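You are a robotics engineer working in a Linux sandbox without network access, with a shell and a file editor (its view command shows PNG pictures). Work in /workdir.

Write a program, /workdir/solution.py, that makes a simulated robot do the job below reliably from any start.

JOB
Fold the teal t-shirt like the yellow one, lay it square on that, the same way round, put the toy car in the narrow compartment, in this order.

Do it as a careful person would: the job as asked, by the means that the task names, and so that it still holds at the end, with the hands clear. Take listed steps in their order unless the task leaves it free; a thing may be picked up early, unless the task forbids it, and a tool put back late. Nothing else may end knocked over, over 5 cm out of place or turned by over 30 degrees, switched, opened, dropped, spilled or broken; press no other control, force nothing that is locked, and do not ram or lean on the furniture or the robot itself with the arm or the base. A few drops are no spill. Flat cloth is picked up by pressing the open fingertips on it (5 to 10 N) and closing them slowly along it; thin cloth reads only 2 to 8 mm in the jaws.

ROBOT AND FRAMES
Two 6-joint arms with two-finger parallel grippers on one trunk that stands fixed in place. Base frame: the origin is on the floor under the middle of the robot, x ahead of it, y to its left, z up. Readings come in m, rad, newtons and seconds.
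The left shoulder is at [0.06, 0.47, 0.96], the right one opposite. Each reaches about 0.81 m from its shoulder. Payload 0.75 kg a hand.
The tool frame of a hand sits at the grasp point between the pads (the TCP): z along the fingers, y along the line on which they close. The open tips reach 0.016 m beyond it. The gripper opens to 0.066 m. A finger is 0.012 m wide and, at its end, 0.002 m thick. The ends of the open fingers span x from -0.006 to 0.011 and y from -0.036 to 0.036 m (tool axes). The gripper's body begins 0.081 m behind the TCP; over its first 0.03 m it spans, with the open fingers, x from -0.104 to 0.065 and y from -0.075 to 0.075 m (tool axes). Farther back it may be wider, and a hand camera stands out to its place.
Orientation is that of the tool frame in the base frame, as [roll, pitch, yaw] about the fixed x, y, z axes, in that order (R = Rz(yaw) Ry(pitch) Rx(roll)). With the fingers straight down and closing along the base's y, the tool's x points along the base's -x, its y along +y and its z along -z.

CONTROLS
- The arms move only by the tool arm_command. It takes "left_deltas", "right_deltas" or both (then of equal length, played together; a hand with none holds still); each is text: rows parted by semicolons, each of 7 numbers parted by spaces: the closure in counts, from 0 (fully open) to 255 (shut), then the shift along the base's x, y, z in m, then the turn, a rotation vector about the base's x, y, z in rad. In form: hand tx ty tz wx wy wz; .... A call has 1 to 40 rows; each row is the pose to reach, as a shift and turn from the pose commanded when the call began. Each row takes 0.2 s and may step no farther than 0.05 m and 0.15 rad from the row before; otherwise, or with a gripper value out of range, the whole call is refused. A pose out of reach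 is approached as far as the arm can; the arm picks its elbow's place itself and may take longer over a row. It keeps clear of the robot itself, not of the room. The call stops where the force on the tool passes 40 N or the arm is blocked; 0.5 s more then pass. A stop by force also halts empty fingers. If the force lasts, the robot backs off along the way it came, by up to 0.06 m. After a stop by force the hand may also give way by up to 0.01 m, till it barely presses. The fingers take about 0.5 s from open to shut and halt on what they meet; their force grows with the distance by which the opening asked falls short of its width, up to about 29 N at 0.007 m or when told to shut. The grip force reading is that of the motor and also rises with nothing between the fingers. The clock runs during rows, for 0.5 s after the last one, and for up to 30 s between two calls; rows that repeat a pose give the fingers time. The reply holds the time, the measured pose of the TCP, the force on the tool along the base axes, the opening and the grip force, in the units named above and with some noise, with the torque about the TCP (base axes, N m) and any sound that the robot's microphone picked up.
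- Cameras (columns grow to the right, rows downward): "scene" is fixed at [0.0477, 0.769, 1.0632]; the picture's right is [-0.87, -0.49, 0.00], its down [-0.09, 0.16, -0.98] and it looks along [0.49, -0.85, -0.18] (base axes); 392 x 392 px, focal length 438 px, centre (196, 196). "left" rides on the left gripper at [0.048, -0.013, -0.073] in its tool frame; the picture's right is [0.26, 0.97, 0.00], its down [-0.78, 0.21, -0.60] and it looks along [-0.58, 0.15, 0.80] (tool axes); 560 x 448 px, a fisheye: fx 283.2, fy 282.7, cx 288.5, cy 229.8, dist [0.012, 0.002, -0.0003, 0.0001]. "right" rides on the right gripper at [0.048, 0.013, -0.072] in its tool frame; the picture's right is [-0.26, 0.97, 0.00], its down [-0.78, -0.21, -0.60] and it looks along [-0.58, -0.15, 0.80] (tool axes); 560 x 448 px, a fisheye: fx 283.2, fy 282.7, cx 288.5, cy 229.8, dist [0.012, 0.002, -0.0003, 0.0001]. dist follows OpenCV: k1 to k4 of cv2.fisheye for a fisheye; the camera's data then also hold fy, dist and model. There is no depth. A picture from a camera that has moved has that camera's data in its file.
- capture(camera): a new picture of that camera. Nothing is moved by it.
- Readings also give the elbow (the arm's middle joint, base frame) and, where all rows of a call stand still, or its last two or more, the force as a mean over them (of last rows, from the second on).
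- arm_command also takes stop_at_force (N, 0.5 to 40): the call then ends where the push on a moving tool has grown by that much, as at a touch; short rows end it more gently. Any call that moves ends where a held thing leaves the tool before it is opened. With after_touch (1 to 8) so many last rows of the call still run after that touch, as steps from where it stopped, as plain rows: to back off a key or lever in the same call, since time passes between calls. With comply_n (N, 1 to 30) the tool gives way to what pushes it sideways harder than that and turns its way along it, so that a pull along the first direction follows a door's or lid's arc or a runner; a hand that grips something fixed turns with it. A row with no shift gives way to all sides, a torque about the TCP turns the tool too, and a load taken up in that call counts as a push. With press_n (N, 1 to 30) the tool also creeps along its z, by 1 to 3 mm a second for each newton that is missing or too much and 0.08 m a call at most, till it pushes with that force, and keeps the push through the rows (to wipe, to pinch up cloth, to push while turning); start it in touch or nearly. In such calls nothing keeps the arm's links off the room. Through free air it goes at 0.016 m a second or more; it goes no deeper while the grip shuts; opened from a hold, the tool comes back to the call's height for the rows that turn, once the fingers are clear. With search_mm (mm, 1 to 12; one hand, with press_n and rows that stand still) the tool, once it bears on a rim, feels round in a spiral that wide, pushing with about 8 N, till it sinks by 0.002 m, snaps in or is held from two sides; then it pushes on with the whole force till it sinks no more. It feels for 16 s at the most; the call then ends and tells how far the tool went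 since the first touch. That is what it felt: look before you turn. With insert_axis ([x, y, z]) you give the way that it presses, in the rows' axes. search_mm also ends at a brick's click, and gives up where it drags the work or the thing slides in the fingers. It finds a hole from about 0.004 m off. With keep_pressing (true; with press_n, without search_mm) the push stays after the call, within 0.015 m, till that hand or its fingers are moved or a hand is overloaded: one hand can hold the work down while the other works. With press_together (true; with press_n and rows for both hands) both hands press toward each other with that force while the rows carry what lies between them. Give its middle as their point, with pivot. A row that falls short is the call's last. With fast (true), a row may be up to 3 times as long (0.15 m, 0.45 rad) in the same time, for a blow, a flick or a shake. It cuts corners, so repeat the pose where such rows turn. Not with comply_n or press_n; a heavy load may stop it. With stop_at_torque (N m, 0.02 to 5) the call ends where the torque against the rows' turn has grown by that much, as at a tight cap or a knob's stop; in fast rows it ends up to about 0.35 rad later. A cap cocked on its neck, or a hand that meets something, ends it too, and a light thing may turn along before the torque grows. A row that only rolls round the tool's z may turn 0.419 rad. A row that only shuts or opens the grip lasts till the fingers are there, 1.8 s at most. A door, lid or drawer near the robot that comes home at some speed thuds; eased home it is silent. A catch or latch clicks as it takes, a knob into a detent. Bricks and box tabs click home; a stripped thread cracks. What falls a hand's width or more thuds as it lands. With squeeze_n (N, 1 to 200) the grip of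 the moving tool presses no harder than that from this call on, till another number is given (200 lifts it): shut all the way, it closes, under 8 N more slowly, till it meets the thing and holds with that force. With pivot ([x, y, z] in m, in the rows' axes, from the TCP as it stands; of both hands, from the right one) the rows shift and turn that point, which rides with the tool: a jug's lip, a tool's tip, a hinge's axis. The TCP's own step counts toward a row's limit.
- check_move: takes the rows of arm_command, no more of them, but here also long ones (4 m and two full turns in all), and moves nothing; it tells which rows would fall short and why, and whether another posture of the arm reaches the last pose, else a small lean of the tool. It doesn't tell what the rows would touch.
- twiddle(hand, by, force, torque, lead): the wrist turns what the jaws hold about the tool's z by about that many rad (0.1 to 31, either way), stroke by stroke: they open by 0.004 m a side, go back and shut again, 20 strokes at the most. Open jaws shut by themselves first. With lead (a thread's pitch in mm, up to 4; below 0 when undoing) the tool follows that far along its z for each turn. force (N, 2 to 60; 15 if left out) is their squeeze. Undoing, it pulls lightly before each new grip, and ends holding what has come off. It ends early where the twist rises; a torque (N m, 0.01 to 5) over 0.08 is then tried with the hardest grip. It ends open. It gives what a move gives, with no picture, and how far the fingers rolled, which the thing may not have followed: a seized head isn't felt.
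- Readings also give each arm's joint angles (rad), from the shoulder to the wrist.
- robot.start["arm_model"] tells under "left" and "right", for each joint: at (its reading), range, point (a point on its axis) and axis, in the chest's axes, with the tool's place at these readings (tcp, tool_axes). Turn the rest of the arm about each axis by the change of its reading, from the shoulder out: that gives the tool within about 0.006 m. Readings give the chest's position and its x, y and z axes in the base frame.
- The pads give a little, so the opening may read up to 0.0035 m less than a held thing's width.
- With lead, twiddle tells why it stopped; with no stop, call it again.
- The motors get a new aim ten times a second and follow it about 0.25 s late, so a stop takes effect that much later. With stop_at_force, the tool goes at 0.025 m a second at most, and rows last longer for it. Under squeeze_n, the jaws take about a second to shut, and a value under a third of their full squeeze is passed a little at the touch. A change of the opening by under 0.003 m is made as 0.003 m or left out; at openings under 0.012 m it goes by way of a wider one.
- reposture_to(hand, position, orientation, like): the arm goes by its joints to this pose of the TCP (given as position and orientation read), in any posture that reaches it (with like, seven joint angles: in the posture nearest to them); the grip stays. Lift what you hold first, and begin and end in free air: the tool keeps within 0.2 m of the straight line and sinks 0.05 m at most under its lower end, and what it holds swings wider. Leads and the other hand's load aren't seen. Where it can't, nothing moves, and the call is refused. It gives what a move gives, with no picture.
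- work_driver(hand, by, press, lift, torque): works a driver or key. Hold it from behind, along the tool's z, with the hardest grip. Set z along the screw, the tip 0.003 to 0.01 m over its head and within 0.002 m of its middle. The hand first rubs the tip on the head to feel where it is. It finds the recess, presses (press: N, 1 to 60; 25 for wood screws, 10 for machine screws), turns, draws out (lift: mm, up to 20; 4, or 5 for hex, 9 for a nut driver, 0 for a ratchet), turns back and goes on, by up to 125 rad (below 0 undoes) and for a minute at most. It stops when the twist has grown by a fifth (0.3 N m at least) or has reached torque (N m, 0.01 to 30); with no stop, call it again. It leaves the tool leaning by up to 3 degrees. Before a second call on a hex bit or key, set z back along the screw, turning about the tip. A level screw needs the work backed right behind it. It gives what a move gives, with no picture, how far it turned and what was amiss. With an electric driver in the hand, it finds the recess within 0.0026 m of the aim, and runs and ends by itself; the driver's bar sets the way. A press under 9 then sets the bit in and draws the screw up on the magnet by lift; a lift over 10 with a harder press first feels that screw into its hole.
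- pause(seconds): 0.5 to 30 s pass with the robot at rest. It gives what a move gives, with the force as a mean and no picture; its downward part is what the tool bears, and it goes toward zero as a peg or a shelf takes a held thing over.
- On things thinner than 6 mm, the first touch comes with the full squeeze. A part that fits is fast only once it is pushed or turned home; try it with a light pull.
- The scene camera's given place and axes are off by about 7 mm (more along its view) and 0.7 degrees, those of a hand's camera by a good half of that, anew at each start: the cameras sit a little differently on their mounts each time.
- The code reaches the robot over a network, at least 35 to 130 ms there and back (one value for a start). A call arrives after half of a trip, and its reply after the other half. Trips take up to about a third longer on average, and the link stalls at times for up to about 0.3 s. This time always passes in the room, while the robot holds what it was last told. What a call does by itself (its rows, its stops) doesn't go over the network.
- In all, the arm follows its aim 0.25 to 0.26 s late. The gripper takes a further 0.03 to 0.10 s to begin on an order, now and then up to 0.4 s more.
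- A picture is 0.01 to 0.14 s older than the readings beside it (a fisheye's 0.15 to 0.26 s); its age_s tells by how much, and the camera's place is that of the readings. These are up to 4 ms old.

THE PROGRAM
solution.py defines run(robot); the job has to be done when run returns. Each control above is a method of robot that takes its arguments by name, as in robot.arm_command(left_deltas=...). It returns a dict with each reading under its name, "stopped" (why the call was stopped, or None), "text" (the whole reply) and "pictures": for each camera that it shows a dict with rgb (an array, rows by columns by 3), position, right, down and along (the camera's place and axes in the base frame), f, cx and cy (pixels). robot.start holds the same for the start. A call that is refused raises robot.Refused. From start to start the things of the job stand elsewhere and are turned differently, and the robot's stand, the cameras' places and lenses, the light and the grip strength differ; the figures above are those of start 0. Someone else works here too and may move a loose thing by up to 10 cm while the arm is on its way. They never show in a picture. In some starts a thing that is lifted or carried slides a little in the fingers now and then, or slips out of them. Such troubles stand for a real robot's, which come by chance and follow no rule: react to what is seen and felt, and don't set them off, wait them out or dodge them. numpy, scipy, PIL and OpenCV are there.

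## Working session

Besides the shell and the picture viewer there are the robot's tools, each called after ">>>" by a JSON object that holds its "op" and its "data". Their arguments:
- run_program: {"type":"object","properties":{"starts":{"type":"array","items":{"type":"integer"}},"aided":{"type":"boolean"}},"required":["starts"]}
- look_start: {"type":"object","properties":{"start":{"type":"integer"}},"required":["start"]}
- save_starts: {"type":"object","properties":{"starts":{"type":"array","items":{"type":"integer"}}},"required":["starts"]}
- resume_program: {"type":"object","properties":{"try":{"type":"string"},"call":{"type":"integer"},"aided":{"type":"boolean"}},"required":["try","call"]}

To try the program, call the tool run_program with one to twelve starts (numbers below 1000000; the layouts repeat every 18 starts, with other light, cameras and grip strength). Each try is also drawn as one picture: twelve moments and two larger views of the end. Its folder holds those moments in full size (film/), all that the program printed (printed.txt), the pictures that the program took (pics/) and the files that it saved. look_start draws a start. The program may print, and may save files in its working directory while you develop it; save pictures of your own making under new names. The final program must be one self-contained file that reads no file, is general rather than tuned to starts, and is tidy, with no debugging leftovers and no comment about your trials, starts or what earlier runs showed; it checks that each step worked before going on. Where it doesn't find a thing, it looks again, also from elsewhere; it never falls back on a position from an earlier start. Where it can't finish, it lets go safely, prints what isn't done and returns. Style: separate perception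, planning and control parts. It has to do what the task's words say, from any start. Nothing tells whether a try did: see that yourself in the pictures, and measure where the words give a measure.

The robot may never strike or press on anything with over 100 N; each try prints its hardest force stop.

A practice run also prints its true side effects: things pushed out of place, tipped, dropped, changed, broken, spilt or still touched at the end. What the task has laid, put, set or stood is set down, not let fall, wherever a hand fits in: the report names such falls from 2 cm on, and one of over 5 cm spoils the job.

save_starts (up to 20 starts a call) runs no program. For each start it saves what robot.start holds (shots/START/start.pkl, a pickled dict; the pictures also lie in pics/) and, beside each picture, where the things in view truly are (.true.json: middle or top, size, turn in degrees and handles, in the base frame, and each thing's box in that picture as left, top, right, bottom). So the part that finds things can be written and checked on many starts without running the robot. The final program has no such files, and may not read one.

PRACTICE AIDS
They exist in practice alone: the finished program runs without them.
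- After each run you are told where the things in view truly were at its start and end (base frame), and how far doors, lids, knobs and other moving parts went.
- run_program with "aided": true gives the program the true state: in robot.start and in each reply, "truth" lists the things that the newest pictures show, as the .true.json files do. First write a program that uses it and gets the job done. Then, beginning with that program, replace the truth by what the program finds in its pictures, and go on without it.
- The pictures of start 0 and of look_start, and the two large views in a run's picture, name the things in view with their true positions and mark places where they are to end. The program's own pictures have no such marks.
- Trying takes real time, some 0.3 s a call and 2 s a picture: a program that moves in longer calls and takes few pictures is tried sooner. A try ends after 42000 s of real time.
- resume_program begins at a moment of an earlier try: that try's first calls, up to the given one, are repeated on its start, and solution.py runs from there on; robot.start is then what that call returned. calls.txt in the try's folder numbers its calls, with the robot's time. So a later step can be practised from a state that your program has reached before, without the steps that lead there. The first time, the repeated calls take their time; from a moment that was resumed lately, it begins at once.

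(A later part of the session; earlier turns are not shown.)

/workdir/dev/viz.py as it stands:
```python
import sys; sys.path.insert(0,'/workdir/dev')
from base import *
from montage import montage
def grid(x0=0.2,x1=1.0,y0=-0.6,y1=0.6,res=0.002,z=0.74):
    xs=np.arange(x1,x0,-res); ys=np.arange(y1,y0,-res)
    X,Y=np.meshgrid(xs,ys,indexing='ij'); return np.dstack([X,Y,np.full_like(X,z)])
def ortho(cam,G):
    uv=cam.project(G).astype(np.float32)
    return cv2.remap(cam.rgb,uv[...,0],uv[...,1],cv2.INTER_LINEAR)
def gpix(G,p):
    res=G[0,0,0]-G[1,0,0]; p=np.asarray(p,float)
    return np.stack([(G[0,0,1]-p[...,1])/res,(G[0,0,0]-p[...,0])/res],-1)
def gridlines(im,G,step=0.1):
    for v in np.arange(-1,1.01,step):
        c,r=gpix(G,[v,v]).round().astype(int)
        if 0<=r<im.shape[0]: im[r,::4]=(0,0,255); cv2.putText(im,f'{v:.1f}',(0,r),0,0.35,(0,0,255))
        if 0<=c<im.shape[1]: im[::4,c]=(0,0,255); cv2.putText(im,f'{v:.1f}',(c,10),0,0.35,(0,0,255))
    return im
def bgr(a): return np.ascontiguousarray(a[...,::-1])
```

View /workdir/dev/t.png

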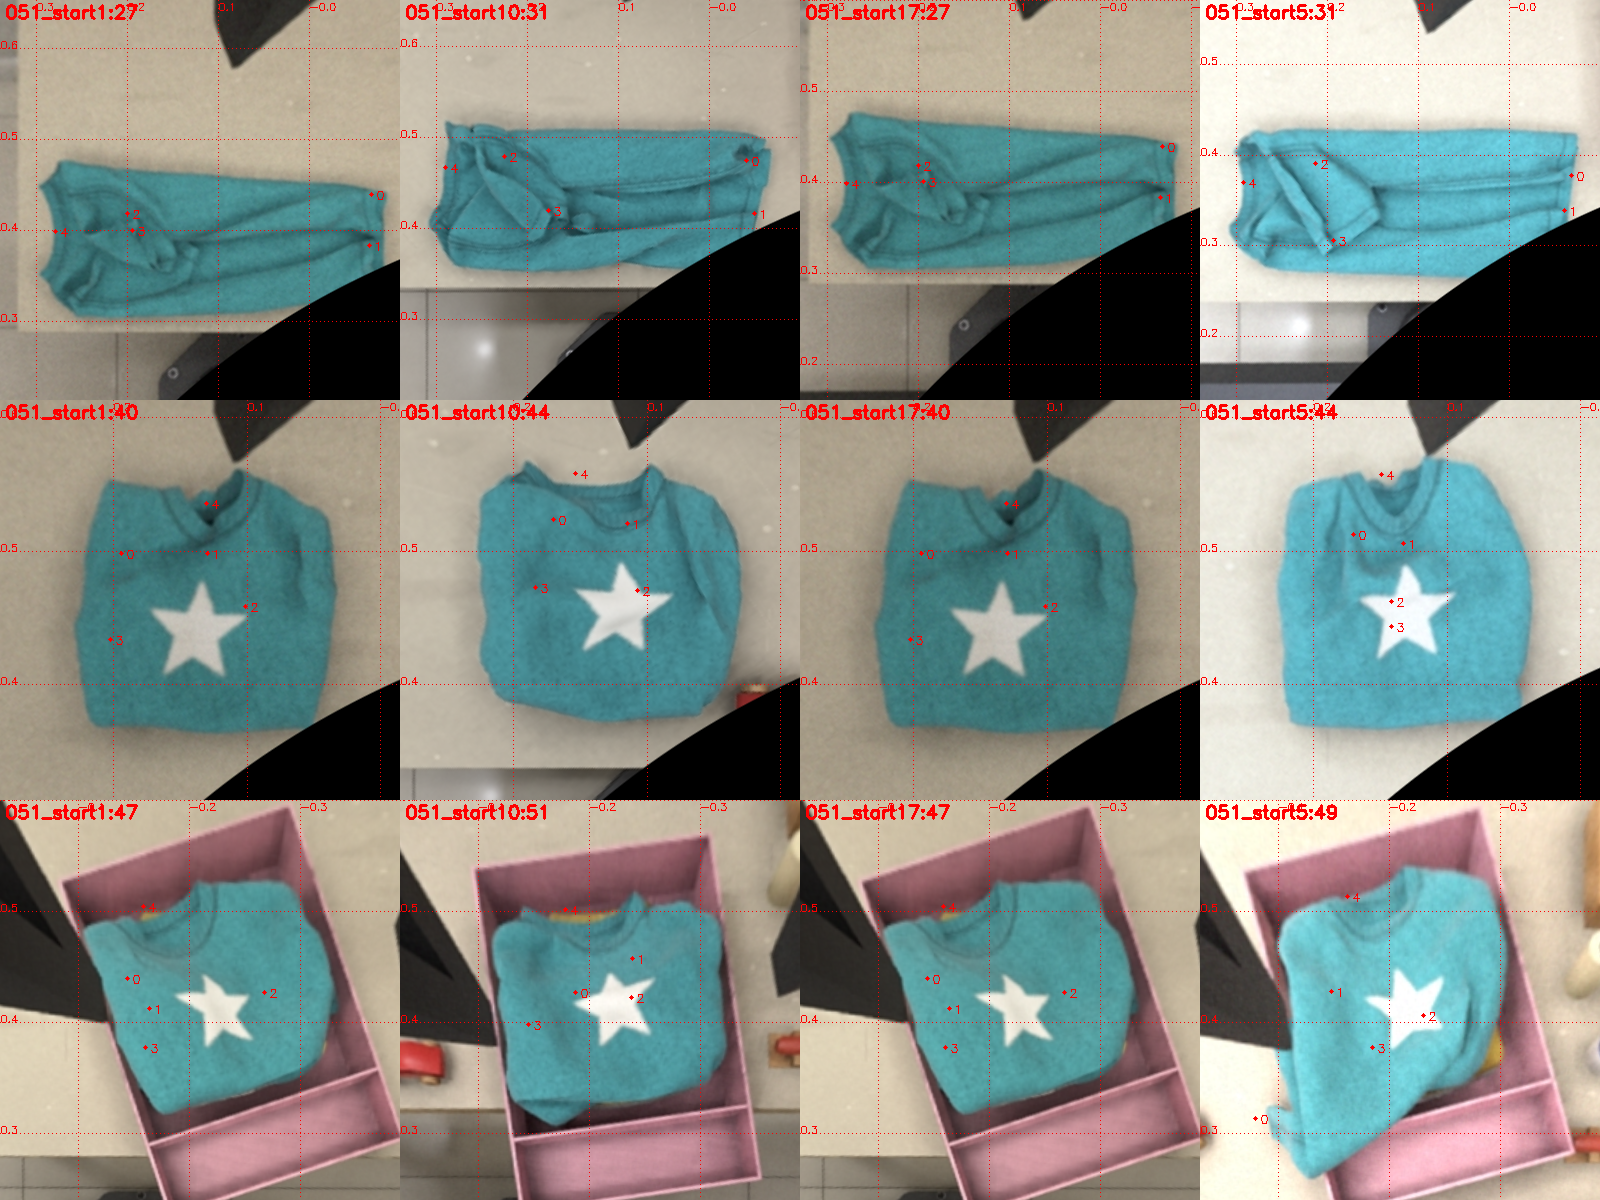

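```bash
cd /workdir; grep -n "def runpath" -A4 dev/tv.py; for s in 5 1 17; do grep -B8 -A4 "NOTE SCOOP" runs/051_start$s/log.txt | tail -13 | cut -c1-170; echo; done; grep -B8 -A12 "joint 6 at its end" runs/051_start1/log.txt | cut -c1-260; sed -n 1,40p src/b1_calibration.py
```

```text
4:def runpath(a):
5-    if a=='-': return sorted(glob.glob('/workdir/runs/*'))[-1]
6-    return sorted(glob.glob(f'/workdir/runs/{a}*'))[-1]
7-def topview(r,G):
8-    c=cam_of(r); uv=c.project(G).astype(np.float32); im=gridlines(bgr(cv2.remap(c.rgb,uv[...,0]-0.5,uv[...,1]-0.5,cv2.INTER_LINEAR)),G)
  #179 t=329.8 (2128s) scoop left tip=[0.4989 0.2186 0.7994] e=[-5.3  2.5  8.8] eR=[-0.6 -1.3  0.1] w=0.0659 m=0.56 F=[3.0, 1.0, 4.9]
  #179 t=329.8 (2128s) scoop right tip=[0.5179 0.0471 0.7951] e=[-3.6 -2.5  3.4] eR=[-0.3 -0.   0.2] w=0.0656 m=0.25 F=[-8.7, -9.4, 5.9]
  #180 t=331.1 (2130s) move left tip=[0.5014 0.2143 0.7671] e=[-3.   2.1 11.5] eR=[-0.4 -1.5  0.2] w=0.0659 m=0.53 F=[-9.7, 3.7, 5.6]
  #180 t=331.1 (2130s) move right tip=[0.5197 0.0522 0.7648] e=[-1.6 -1.4  8.1] eR=[ 0.3 -0.4  0.1] w=0.0656 m=0.17 F=[-13.4, -13.4, 6.9]
  #181 t=332.9 (2142s) move left tip=[0.5035 0.1778 0.7807] e=[-3.2  1.6 10.6] eR=[-0.5 -1.6  0.6] w=0.0659 m=0.53 F=[-10.7, 5.2, 5.1]
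  #181 t=332.9 (2142s) move right tip=[0.5148 0.0867 0.7699] e=[-4.2 -2.9  2.1] eR=[-0.1 -0.4 -0.2] w=0.0656 m=0.08 F=[-17.4, -19.4, 4.5]
  #182 t=335.3 (2179s) _logged_scoop left tip=[0.4948 0.2007 0.7623] e=[-6.1  0.7  8.6] eR=[-0.8 -1.   0.4] w=0.0061 m=0.51 F=[5.4, -5.5, -3.0]
  #182 t=335.3 (2179s) _logged_scoop right tip=[0.5067 0.065  0.7531] e=[-2.6 -3.1  2.8] eR=[-0.2 -0.3 -0.2] w=0.0035 m=0.11 F=[16.1, 17.8, -2.9]
NOTE SCOOP {'left': (0.0061, [0.495, 0.201, 0.762]), 'right': (0.0035, [0.507, 0.065, 0.753])}
  #184 t=345.7 (2356s) move left tip=[ 0.4477 -0.1335  0.8137] e=[-7.1  0.3  7.7] eR=[-0.3 -1.6  0.2] w=0.0061 m=0.13 F=[1.1, -1.7, 3.8]
  #184 t=345.7 (2356s) move right tip=[ 0.4853 -0.2688  0.8131] e=[-4.4  0.8  7.1] eR=[ 0.6 -0.3  0.2] w=0.0035 m=0.18 F=[-1.7, 1.2, 4.7]
  #185 t=347.5 (2378s) _logged_set left tip=[ 0.447  -0.1318  0.809 ] e=[-7.8  1.9  3. ] eR=[ 0.3 -1.4 -0.1] w=0.0301 m=0.13 F=[-16.1, 21.8, 4.0]
  #185 t=347.5 (2378s) _logged_set right tip=[ 0.4857 -0.2712  0.8118] e=[-4.  -1.6  5.8] eR=[ 0.1 -0.5  0.2] w=0.0298 m=0.62 F=[-8.6, 0.1, 3.2]

  #161 t=292.5 (1929s) scoop left tip=[0.5005 0.213  0.8   ] e=[-3.6  2.1  9.4] eR=[-0.9 -1.1 -0. ] w=0.066 m=0.57 F=[4.7, 0.4, 4.7]
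  #161 t=292.5 (1929s) scoop right tip=[0.5091 0.053  0.7942] e=[-1.8 -4.4  2.5] eR=[-0.1 -0.5  0.1] w=0.0656 m=0.26 F=[-6.1, -6.9, 4.3]
  #162 t=293.7 (1931s) move left tip=[0.501  0.209  0.7644] e=[-3.1  2.1  8.8] eR=[-0.9 -0.9 -0.2] w=0.066 m=0.51 F=[-11.1, 4.9, 4.9]
  #162 t=293.7 (1931s) move right tip=[0.5107 0.058  0.7643] e=[-0.2 -3.5  7.6] eR=[ 0.4 -0.8  0.2] w=0.0656 m=0.18 F=[-14.1, -15.2, 7.5]
  #163 t=295.6 (1940s) move left tip=[0.4999 0.1741 0.7752] e=[-4.2  3.2  7.9] eR=[-0.8 -0.7 -0.1] w=0.066 m=0.51 F=[-11.8, 6.2, 5.5]
  #163 t=295.6 (1940s) move right tip=[0.5105 0.0923 0.7695] e=[-0.4 -5.2  2.2] eR=[-0.1 -0.7  0.1] w=0.0656 m=0.08 F=[-15.2, -21.2, 4.5]
  #164 t=297.6 (1967s) _logged_scoop left tip=[0.4943 0.1963 0.758 ] e=[-5.6  1.3  7. ] eR=[-0.9 -0.4 -0.1] w=0.0042 m=0.49 F=[4.4, -4.7, -4.4]
  #164 t=297.6 (1967s) _logged_scoop right tip=[0.5    0.0738 0.7555] e=[ 0.2 -2.9  5.7] eR=[ 0.2 -0.9  0. ] w=0.0051 m=0.11 F=[12.9, 18.1, -3.4]
NOTE SCOOP {'left': (0.0042, [0.494, 0.196, 0.758]), 'right': (0.0051, [0.5, 0.074, 0.755])}
  #166 t=308.2 (2125s) move left tip=[ 0.45   -0.1432  0.8111] e=[-6.9  1.   5.1] eR=[-0.1 -1.2 -0. ] w=0.004 m=0.11 F=[2.1, -5.9, 3.9]
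  #166 t=308.2 (2125s) move right tip=[ 0.495  -0.2609  0.8133] e=[-4.5  2.5  7.3] eR=[1.  0.  0.9] w=0.0048 m=0.18 F=[-4.6, 2.0, 4.3]
  #167 t=310.1 (2153s) _logged_set left tip=[ 0.4507 -0.1413  0.8067] e=[-6.2  2.8  0.7] eR=[ 0.2 -1.1  0.2] w=0.0299 m=0.11 F=[-2.6, 3.5, 3.3]
  #167 t=310.1 (2153s) _logged_set right tip=[ 0.4986 -0.2654  0.8111] e=[-1.  -2.1  5. ] eR=[ 0.7 -0.5  0.1] w=0.0297 m=0.67 F=[-3.2, -0.7, 2.1]

  #165 t=302.7 (2049s) scoop left tip=[0.5075 0.2118 0.7883] e=[-1.   0.1 -2.3] eR=[0.2 0.3 0.1] w=0.066 m=0.55 F=[3.4, 0.0, 3.0]
  #165 t=302.7 (2049s) scoop right tip=[0.5022 0.0377 0.784 ] e=[-3.8 -1.7 -6.6] eR=[-0.5  0.7 -0. ] w=0.0657 m=0.30 F=[-1.0, -1.4, 4.3]
  #166 t=304.0 (2057s) move left tip=[0.5109 0.2076 0.7619] e=[ 2.7 -0.1  6.4] eR=[-0.3  0.1  0.2] w=0.0654 m=0.48 F=[-16.1, 8.5, 16.5]
  #166 t=304.0 (2057s) move right tip=[0.5071 0.0455 0.7642] e=[0.8 2.  8.6] eR=[ 0.4 -0.2 -0.1] w=0.0654 m=0.22 F=[-16.0, -18.0, 17.8]
  #167 t=305.7 (2073s) move left tip=[0.5066 0.1717 0.7627] e=[ 0.5 -0.1 -2.3] eR=[ 0.4 -0.1  0.3] w=0.066 m=0.48 F=[-10.2, 5.5, 5.4]
  #167 t=305.7 (2073s) move right tip=[0.5095 0.0767 0.7642] e=[ 1.  -2.6 -3. ] eR=[-0.1  0.1 -0.5] w=0.0657 m=0.13 F=[-18.2, -20.5, 8.9]
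  #168 t=307.8 (2104s) _logged_scoop left tip=[0.5028 0.1939 0.7471] e=[-0.5 -2.2 -1.5] eR=[-0.   0.4  0.2] w=0.0078 m=0.46 F=[10.8, -7.4, 0.1]
  #168 t=307.8 (2104s) _logged_scoop right tip=[0.4947 0.0593 0.75  ] e=[-0.2  0.4 -0.8] eR=[ 0.1  0.  -0.1] w=0.0036 m=0.16 F=[11.1, 13.2, -0.6]
NOTE SCOOP {'left': (0.0078, [0.503, 0.194, 0.747]), 'right': (0.0036, [0.495, 0.059, 0.75])}
  #170 t=318.4 (2280s) move left tip=[ 0.4526 -0.1455  0.8042] e=[-1.7 -0.4 -1.8] eR=[ 0.4  0.2 -0.1] w=0.0069 m=0.10 F=[11.8, -17.5, -1.3]
  #170 t=318.4 (2280s) move right tip=[ 0.4953 -0.2735  0.8024] e=[-4.2  2.8 -3.6] eR=[-0.1  0.6  0.7] w=0.0033 m=0.23 F=[-3.4, 0.2, 5.0]
  #171 t=319.8 (2303s) _logged_set left tip=[ 0.4522 -0.1448  0.8025] e=[-2.1  0.2 -3.5] eR=[ 0.5  0.3 -0.1] w=0.03 m=0.11 F=[0.8, -0.6, -1.7]
  #171 t=319.8 (2304s) _logged_set right tip=[ 0.498  -0.2711  0.8056] e=[-1.6  5.2 -0.4] eR=[ 0.5 -0.1  0.3] w=0.0291 m=0.67 F=[2.2, 2.7, 8.8]

  #109 t=203.8 (1641s) move right tip=[0.4366 0.1234 0.7557] e=[ 0.7 -2.  -2.9] eR=[-0.2  0.2 -0.1] w=0.0451 m=0.11 F=[-14.0, -19.3, 7.5]
  #110 t=206.4 (1673s) _logged_scoop left tip=[0.4572 0.211  0.7453] e=[ 0.2 -4.5 -0.4] eR=[-0.2  0.2 -0.1] w=0.0064 m=0.46 F=[4.0, -4.9, -2.4]
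  #110 t=206.4 (1673s) _logged_scoop right tip=[0.4325 0.1087 0.7464] e=[ 0.2 -0.1 -1.6] eR=[-0.1  0.1 -0.4] w=0.0033 m=0.13 F=[14.4, 19.2, -1.4]
NOTE SCOOP {'left': (0.0064, [0.457, 0.211, 0.745]), 'right': (0.0033, [0.432, 0.109, 0.746])}
  #111 t=214.8 (1795s) move left tip=[0.4796 0.1837 0.7688] e=[-4.4 -4.9 -1.2] eR=[ 0.   0.3 -0.7] w=0.0057 m=0.46 F=[4.4, -4.9, 4.0]
  #111 t=214.8 (1795s) move right tip=[0.4775 0.0654 0.7683] e=[-6.5  4.  -1.7] eR=[0.1 0.1 0.6] w=0.0029 m=0.11 F=[4.7, 5.8, 4.9]
  #112 t=216.2 (1810s) _logged_set left tip=[0.4803 0.1876 0.7659] e=[-3.7 -1.  -4.1] eR=[0.3 0.7 0. ] w=0.04 m=0.52 F=[0.5, 0.4, 1.9]
  #112 t=216.2 (1810s) _logged_set right tip=[0.4782 0.0615 0.7612] e=[-5.8  0.2 -8.8] eR=[-0.7  0.8  0.1] w=0.0398 m=0.11 F=[5.1, 5.8, 2.0]
NOTE STOP 218.8 right hand out of reach, approached as far as the arm can: row 9 (row 9: joint 6 at its end (1 is at the shoulder); short by 0.018 m and 0.017 rad)
  #113 t=218.8 (1821s) move left tip=[0.4836 0.2235 0.9025] e=[0. 0. 0.] eR=[0. 0. 0.] w=0.04 m=0.55 F=[0.2, 0.3, -7.0]
  #113 t=218.8 (1821s) move right tip=[0.484  0.0261 0.8845] e=[0. 0. 0.] eR=[0. 0. 0.] w=0.0398 m=-0.01 F=[9.6, 9.2, -4.9]
NOTE STEP lay_on_pile after call 113 t=218.8 real=1821
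NOTE STOP 223.1 right hand out of reach, approached as far as the arm can: row 18 (row 18: the arm is stretched; short by 0.014 m and 0.105 rad)
  #115 t=226.4 (1828s) views_of right tip=[ 0.5847 -0.2926  1.0975] e=[ 2.6 -3.   9.8] eR=[1.  0.1 0.6] w=0.066 m=0.15 F=[-5.2, -1.0, -7.6]
  #115 t=226.4 (1828s) views_of left tip=[0.3279 0.4212 1.0596] e=[-2.3  1.2  9.6] eR=[-1.4 -0.3 -0.7] w=0.066 m=0.63 F=[10.6, -3.3, 6.1]
  shot 30 right [[0.507, 0.19, 0.752], [0.508, 0.122, 0.751], [0.501, 0.185, 0.773], [0.449, 0.157, 0.752]] [0.536, 0.149, 0.743] 0.793
  #118 t=229.7 (1833s) views_of right tip=[ 0.5827 -0.3288  1.0901] e=[ 4.  -2.9  4.4] eR=[ 0.4 -0.   0.5] w=0.066 m=0.29 F=[26.5, 7.9, 12.8]
  #118 t=229.7 (1833s) views_of left tip=[0.3274 0.4227 1.0598] e=[-2.8  2.7  9.8] eR=[-1.  -0.2 -0.9] w=0.066 m=0.63 F=[9.7, -3.7, 5.5]
  shot 31 right [[0.507, 0.19, 0.752], [0.508, 0.122, 0.751], [0.501, 0.185, 0.773], [0.449, 0.157, 0.752]] [0.536, 0.149, 0.743] 0.793
NOTE find_box c=[ 0.729 -0.28 ] yaw=28 size=[0.3   0.212]
NOTE find_pile c=[ 0.751 -0.266] yaw=28 size=[0.177 0.165]
# =====================================================================================
# Perception: pictures and calibration
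# =====================================================================================

Table = namedtuple("Table", "near far left")


class View(Camera):
    """A picture of a hand's camera, placed where the arm's errors say that it truly was."""

    def __init__(self, picture, arm, read):
        super().__init__(picture)
        self.arm, self.read_p, self.read_R = arm, self.p, self.R
        q = arm.inverse(read)
        self.joints, self.load = arm.frames(q)[:2], arm.gravity_torque(q)
        self.place()
        smooth = cv2.GaussianBlur(self.rgb.astype(np.float32), (0, 0), 0.8) + 4
        bright = smooth.mean(2) > 0.6 * np.percentile(smooth.mean(2), 85)
        tint = np.log(smooth / smooth.mean(2, keepdims=True))
        plain = bright & (np.linalg.norm(tint - np.median(tint[bright], 0), axis=2) < 0.12)
        self.colour = smooth / np.median(smooth[plain if plain.any() else bright], 0)
        light = self.colour.max(2)
        black = cv2.morphologyEx((light < 0.3).astype(np.uint8), cv2.MORPH_OPEN, disc(2))
        dim = cv2.morphologyEx(((light < 0.52) & (self.colour.min(2) > 0.75 * light)).astype(np.uint8),
                               cv2.MORPH_OPEN, disc(1))
        self.hidden = cv2.dilate(ndimage.binary_propagation(black, mask=black | dim).astype(np.uint8), disc(4)) > 0

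    def place(self):
        errors, R, t = self.arm.errors, np.eye(3), np.zeros(3)
        for point, axis, angle in zip(*self.joints, errors[:6] + errors[6:12] * self.load):
            turn = rot(axis * angle)
            t, R = R @ (point - turn @ point) + t, R @ turn
        self.p = R @ (self.read_p + self.read_R @ errors[15:]) + t
        self.R = R @ self.read_R @ rot(errors[12:15])


def disc(radius):
    return cv2.getStructuringElement(cv2.MORPH_ELLIPSE, (2 * radius + 1,) * 2)
```

```bash
cd /workdir; sed -i 's#    return sorted(glob.glob(f./workdir/runs/{a}\*.))\[-1\]#    return sorted(glob.glob(f"/workdir/runs/{a}") or glob.glob(f"/workdir/runs/{a}*"))[-1]#' dev/tv.py; sed -n 4,6p dev/tv.py; grep -A200 "STEP stow_car after call 189" runs/051_start1/log.txt | grep -v "shot\|left tip" | cut -c1-170 | head -50
```

```text
def runpath(a):
    if a=='-': return sorted(glob.glob('/workdir/runs/*'))[-1]
    return sorted(glob.glob(f"/workdir/runs/{a}") or glob.glob(f"/workdir/runs/{a}*"))[-1]
NOTE STEP stow_car after call 189 t=339.4 real=2209
  #190 t=341.0 (2211s) views_of right tip=[ 0.3706 -0.195   1.0815] e=[ 1.2 -3.7 10.4] eR=[ 1.1 -0.1  0.2] w=0.0656 m=0.48 F=[-12.8, -8.9, -9.3]
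  #193 t=344.3 (2216s) views_of right tip=[ 0.372  -0.2495  1.0779] e=[ 4.  -2.2  6.8] eR=[ 0.1 -0.4  0.5] w=0.0656 m=0.48 F=[12.8, 9.5, 7.9]
NOTE find_box c=[ 0.41  -0.222] yaw=21 size=[0.309 0.212]
  #196 t=350.1 (2223s) slide_box right tip=[ 0.2671 -0.2778  0.9167] e=[ 1.5 -1.3  6.6] eR=[-0.3  1.8  0.1] w=0.0297 m=0.55 F=[9.5, 7.6, 0.8]
  #197 t=352.2 (2226s) move right tip=[ 0.2656 -0.2792  0.7981] e=[ 0.1 -2.6 11.1] eR=[0.2 0.8 0.7] w=0.0297 m=0.52 F=[1.8, 1.8, 5.2]
  #198 t=353.8 (2241s) _logged_set right tip=[ 0.2649 -0.2795  0.7964] e=[-0.7 -3.   9.4] eR=[-0.   1.   0.4] w=0.0026 m=0.52 F=[-5.8, -5.1, 4.2]
NOTE SHUT {'right': (0.0026, [0.265, -0.28, 0.796])}
  #199 t=357.8 (2257s) move right tip=[ 0.5928 -0.3509  0.7968] e=[0.5 0.1 9.8] eR=[0.2 1.1 1.2] w=0.0026 m=0.36 F=[-22.0, -4.6, 3.5]
  #200 t=358.9 (2260s) _logged_set right tip=[ 0.5937 -0.3542  0.7943] e=[ 1.3 -3.2  7.3] eR=[-0.1  1.3  0.5] w=0.0297 m=0.36 F=[-21.1, -4.6, 2.2]
  #201 t=360.3 (2262s) move right tip=[ 0.5943 -0.3549  0.8896] e=[ 2.  -3.9  2.6] eR=[-0.2  1.7  0.6] w=0.0297 m=0.40 F=[-1.1, 1.7, -7.3]
  #202 t=363.8 (2266s) views_of right tip=[ 0.5868 -0.2875  1.0943] e=[ 3.2 -0.2  6.6] eR=[1.  0.6 0.9] w=0.0656 m=0.23 F=[0.9, -0.1, -5.6]
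  #205 t=367.1 (2272s) views_of right tip=[ 0.5836 -0.3266  1.09  ] e=[ 3.3 -3.   4.3] eR=[ 0.4 -0.3  0.5] w=0.0656 m=0.26 F=[25.6, 7.8, 12.8]
NOTE find_box c=[ 0.727 -0.272] yaw=29 size=[0.301 0.212]
  #208 t=370.5 (2277s) views_of right tip=[ 0.4394 -0.4015  0.9869] e=[ 1.5 -1.4  5.8] eR=[1.3 0.5 0.1] w=0.0656 m=0.56 F=[13.8, 4.4, 3.0]
NOTE find_car c=[ 0.459 -0.44 ] yaw=-179 size=[0.074 0.041]
  #211 t=373.2 (2281s) carry_car right tip=[ 0.461  -0.4438  0.8747] e=[ 2.2 -3.6  9.6] eR=[ 1.3 -0.3  0.3] w=0.0656 m=0.90 F=[3.1, 1.3, 4.5]
NOTE find_car c=[ 0.459 -0.439] yaw=2 size=[0.074 0.041]
  #214 t=376.0 (2286s) move right tip=[ 0.4607 -0.4423  0.8092] e=[ 1.9 -2.9  9.2] eR=[ 1.1 -0.1  0.3] w=0.0557 m=0.76 F=[2.5, -1.1, 5.6]
  #215 t=377.4 (2288s) move right tip=[ 0.4572 -0.4393  0.7554] e=[ 0.3 -2.8  9.6] eR=[ 1.2 -0.4  0.4] w=0.0557 m=0.61 F=[3.8, -0.7, 5.3]
  #216 t=379.1 (2291s) _logged_set right tip=[ 0.4572 -0.4389  0.7548] e=[ 0.3 -2.4  9. ] eR=[ 1.2 -0.3 -0.1] w=0.0398 m=0.61 F=[-7.3, -2.4, 4.8]
NOTE SHUT {'right': (0.0398, [0.457, -0.439, 0.755])}
  #217 t=385.1 (2303s) move right tip=[ 0.6212 -0.333   0.8433] e=[-0.4 -1.7  5.5] eR=[0.  1.5 0.3] w=0.0398 m=0.26 F=[-28.4, -7.8, -2.1]
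  #218 t=387.0 (2312s) move right tip=[ 0.6229 -0.3317  0.7875] e=[ 0.9 -2.1 10. ] eR=[0.  1.5 0.2] w=0.0398 m=0.19 F=[4.7, 0.1, 10.3]
  #219 t=392.8 (2339s) _logged_set right tip=[ 0.6234 -0.3317  0.7875] e=[ 1.4 -2.1 10. ] eR=[0.1 1.2 0.2] w=0.0411 m=0.19 F=[11.0, 1.7, 12.5]
  #220 t=394.4 (2355s) move right tip=[ 0.6227 -0.3314  0.8821] e=[ 0.7 -1.8  4.6] eR=[-0.2  1.7  0.2] w=0.0477 m=0.22 F=[-1.1, 1.0, -6.3]
NOTE STEP stow_car after call 220 t=394.4 real=2355
  #221 t=397.9 (2369s) views_of right tip=[ 0.5848 -0.2821  1.0961] e=[ 2.6 -1.4  8.4] eR=[1.1 0.2 0.9] w=0.0658 m=0.21 F=[19.8, 6.3, 7.3]
  #224 t=401.2 (2374s) views_of right tip=[ 0.5819 -0.3194  1.0889] e=[ 3.2 -2.2  3.3] eR=[ 0.4 -0.2  0.6] w=0.0658 m=0.24 F=[26.0, 8.8, 12.3]
NOTE find_box c=[ 0.71  -0.281] yaw=29 size=[0.304 0.212]
  #227 t=407.3 (2384s) slide_box right tip=[ 0.5771 -0.3587  0.9166] e=[ 1.2 -2.4  6.6] eR=[0.  1.4 0.3] w=0.0297 m=0.44 F=[-2.3, 0.7, 1.9]
  #228 t=409.3 (2386s) move right tip=[ 0.5755 -0.3602  0.7935] e=[-0.4 -3.8  6.5] eR=[0.  1.5 0.2] w=0.0297 m=0.43 F=[3.6, 2.1, 4.6]
  #229 t=410.9 (2397s) _logged_set right tip=[ 0.5756 -0.3608  0.7925] e=[-0.3 -4.5  5.5] eR=[-0.2  1.4  0.5] w=0.0026 m=0.43 F=[-5.8, -1.4, 5.4]
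NOTE SHUT {'right': (0.0026, [0.576, -0.361, 0.792])}
  #230 t=411.8 (2403s) move right tip=[ 0.5908 -0.3515  0.7925] e=[-1.9 -3.9  5.5] eR=[-0.2  1.5  0.3] w=0.0026 m=0.36 F=[-21.6, -6.3, 1.2]
  #231 t=412.8 (2408s) _logged_set right tip=[ 0.5923 -0.349   0.7943] e=[-0.3 -1.4  7.3] eR=[-0.2  1.3  0.3] w=0.0297 m=0.36 F=[-21.6, -5.7, 1.0]
  #232 t=414.2 (2410s) move right tip=[ 0.5935 -0.3483  0.8893] e=[ 0.8 -0.8  2.3] eR=[-0.3  1.5  0.3] w=0.0297 m=0.40 F=[-1.1, -1.0, -7.3]
  #233 t=417.7 (2415s) views_of right tip=[ 0.5848 -0.2813  1.0947] e=[ 2.7 -0.6  7. ] eR=[1.  0.5 1. ] w=0.0656 m=0.21 F=[11.8, 3.2, 1.7]
  #236 t=421.0 (2420s) views_of right tip=[ 0.5827 -0.3207  1.089 ] e=[ 4.  -3.5  3.3] eR=[ 0.3 -0.1  0.8] w=0.0656 m=0.24 F=[25.7, 8.5, 13.8]
NOTE find_box c=[ 0.724 -0.272] yaw=29 size=[0.302 0.213]
  #239 t=424.4 (2425s) views_of right tip=[ 0.5931 -0.2961  0.9905] e=[ 2.3 -1.4  7.7] eR=[1.3 0.4 0.2] w=0.0656 m=0.16 F=[-9.2, -2.7, -2.3]
NOTE PRINT Traceback (most recent call last):
  File "solution.py", line 1923, in run
    if step != 'tidy_up': job.work(getattr(job, step))
                          ~~~~~~~~^^^^^^^^^^^^^^^^^^^^
  File "solution.py", line 1453, in work
    step = step()
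  File "solution.py", line 1905, in g
    return f(job)
  File "solution.py", line 1718, in stow_car
```

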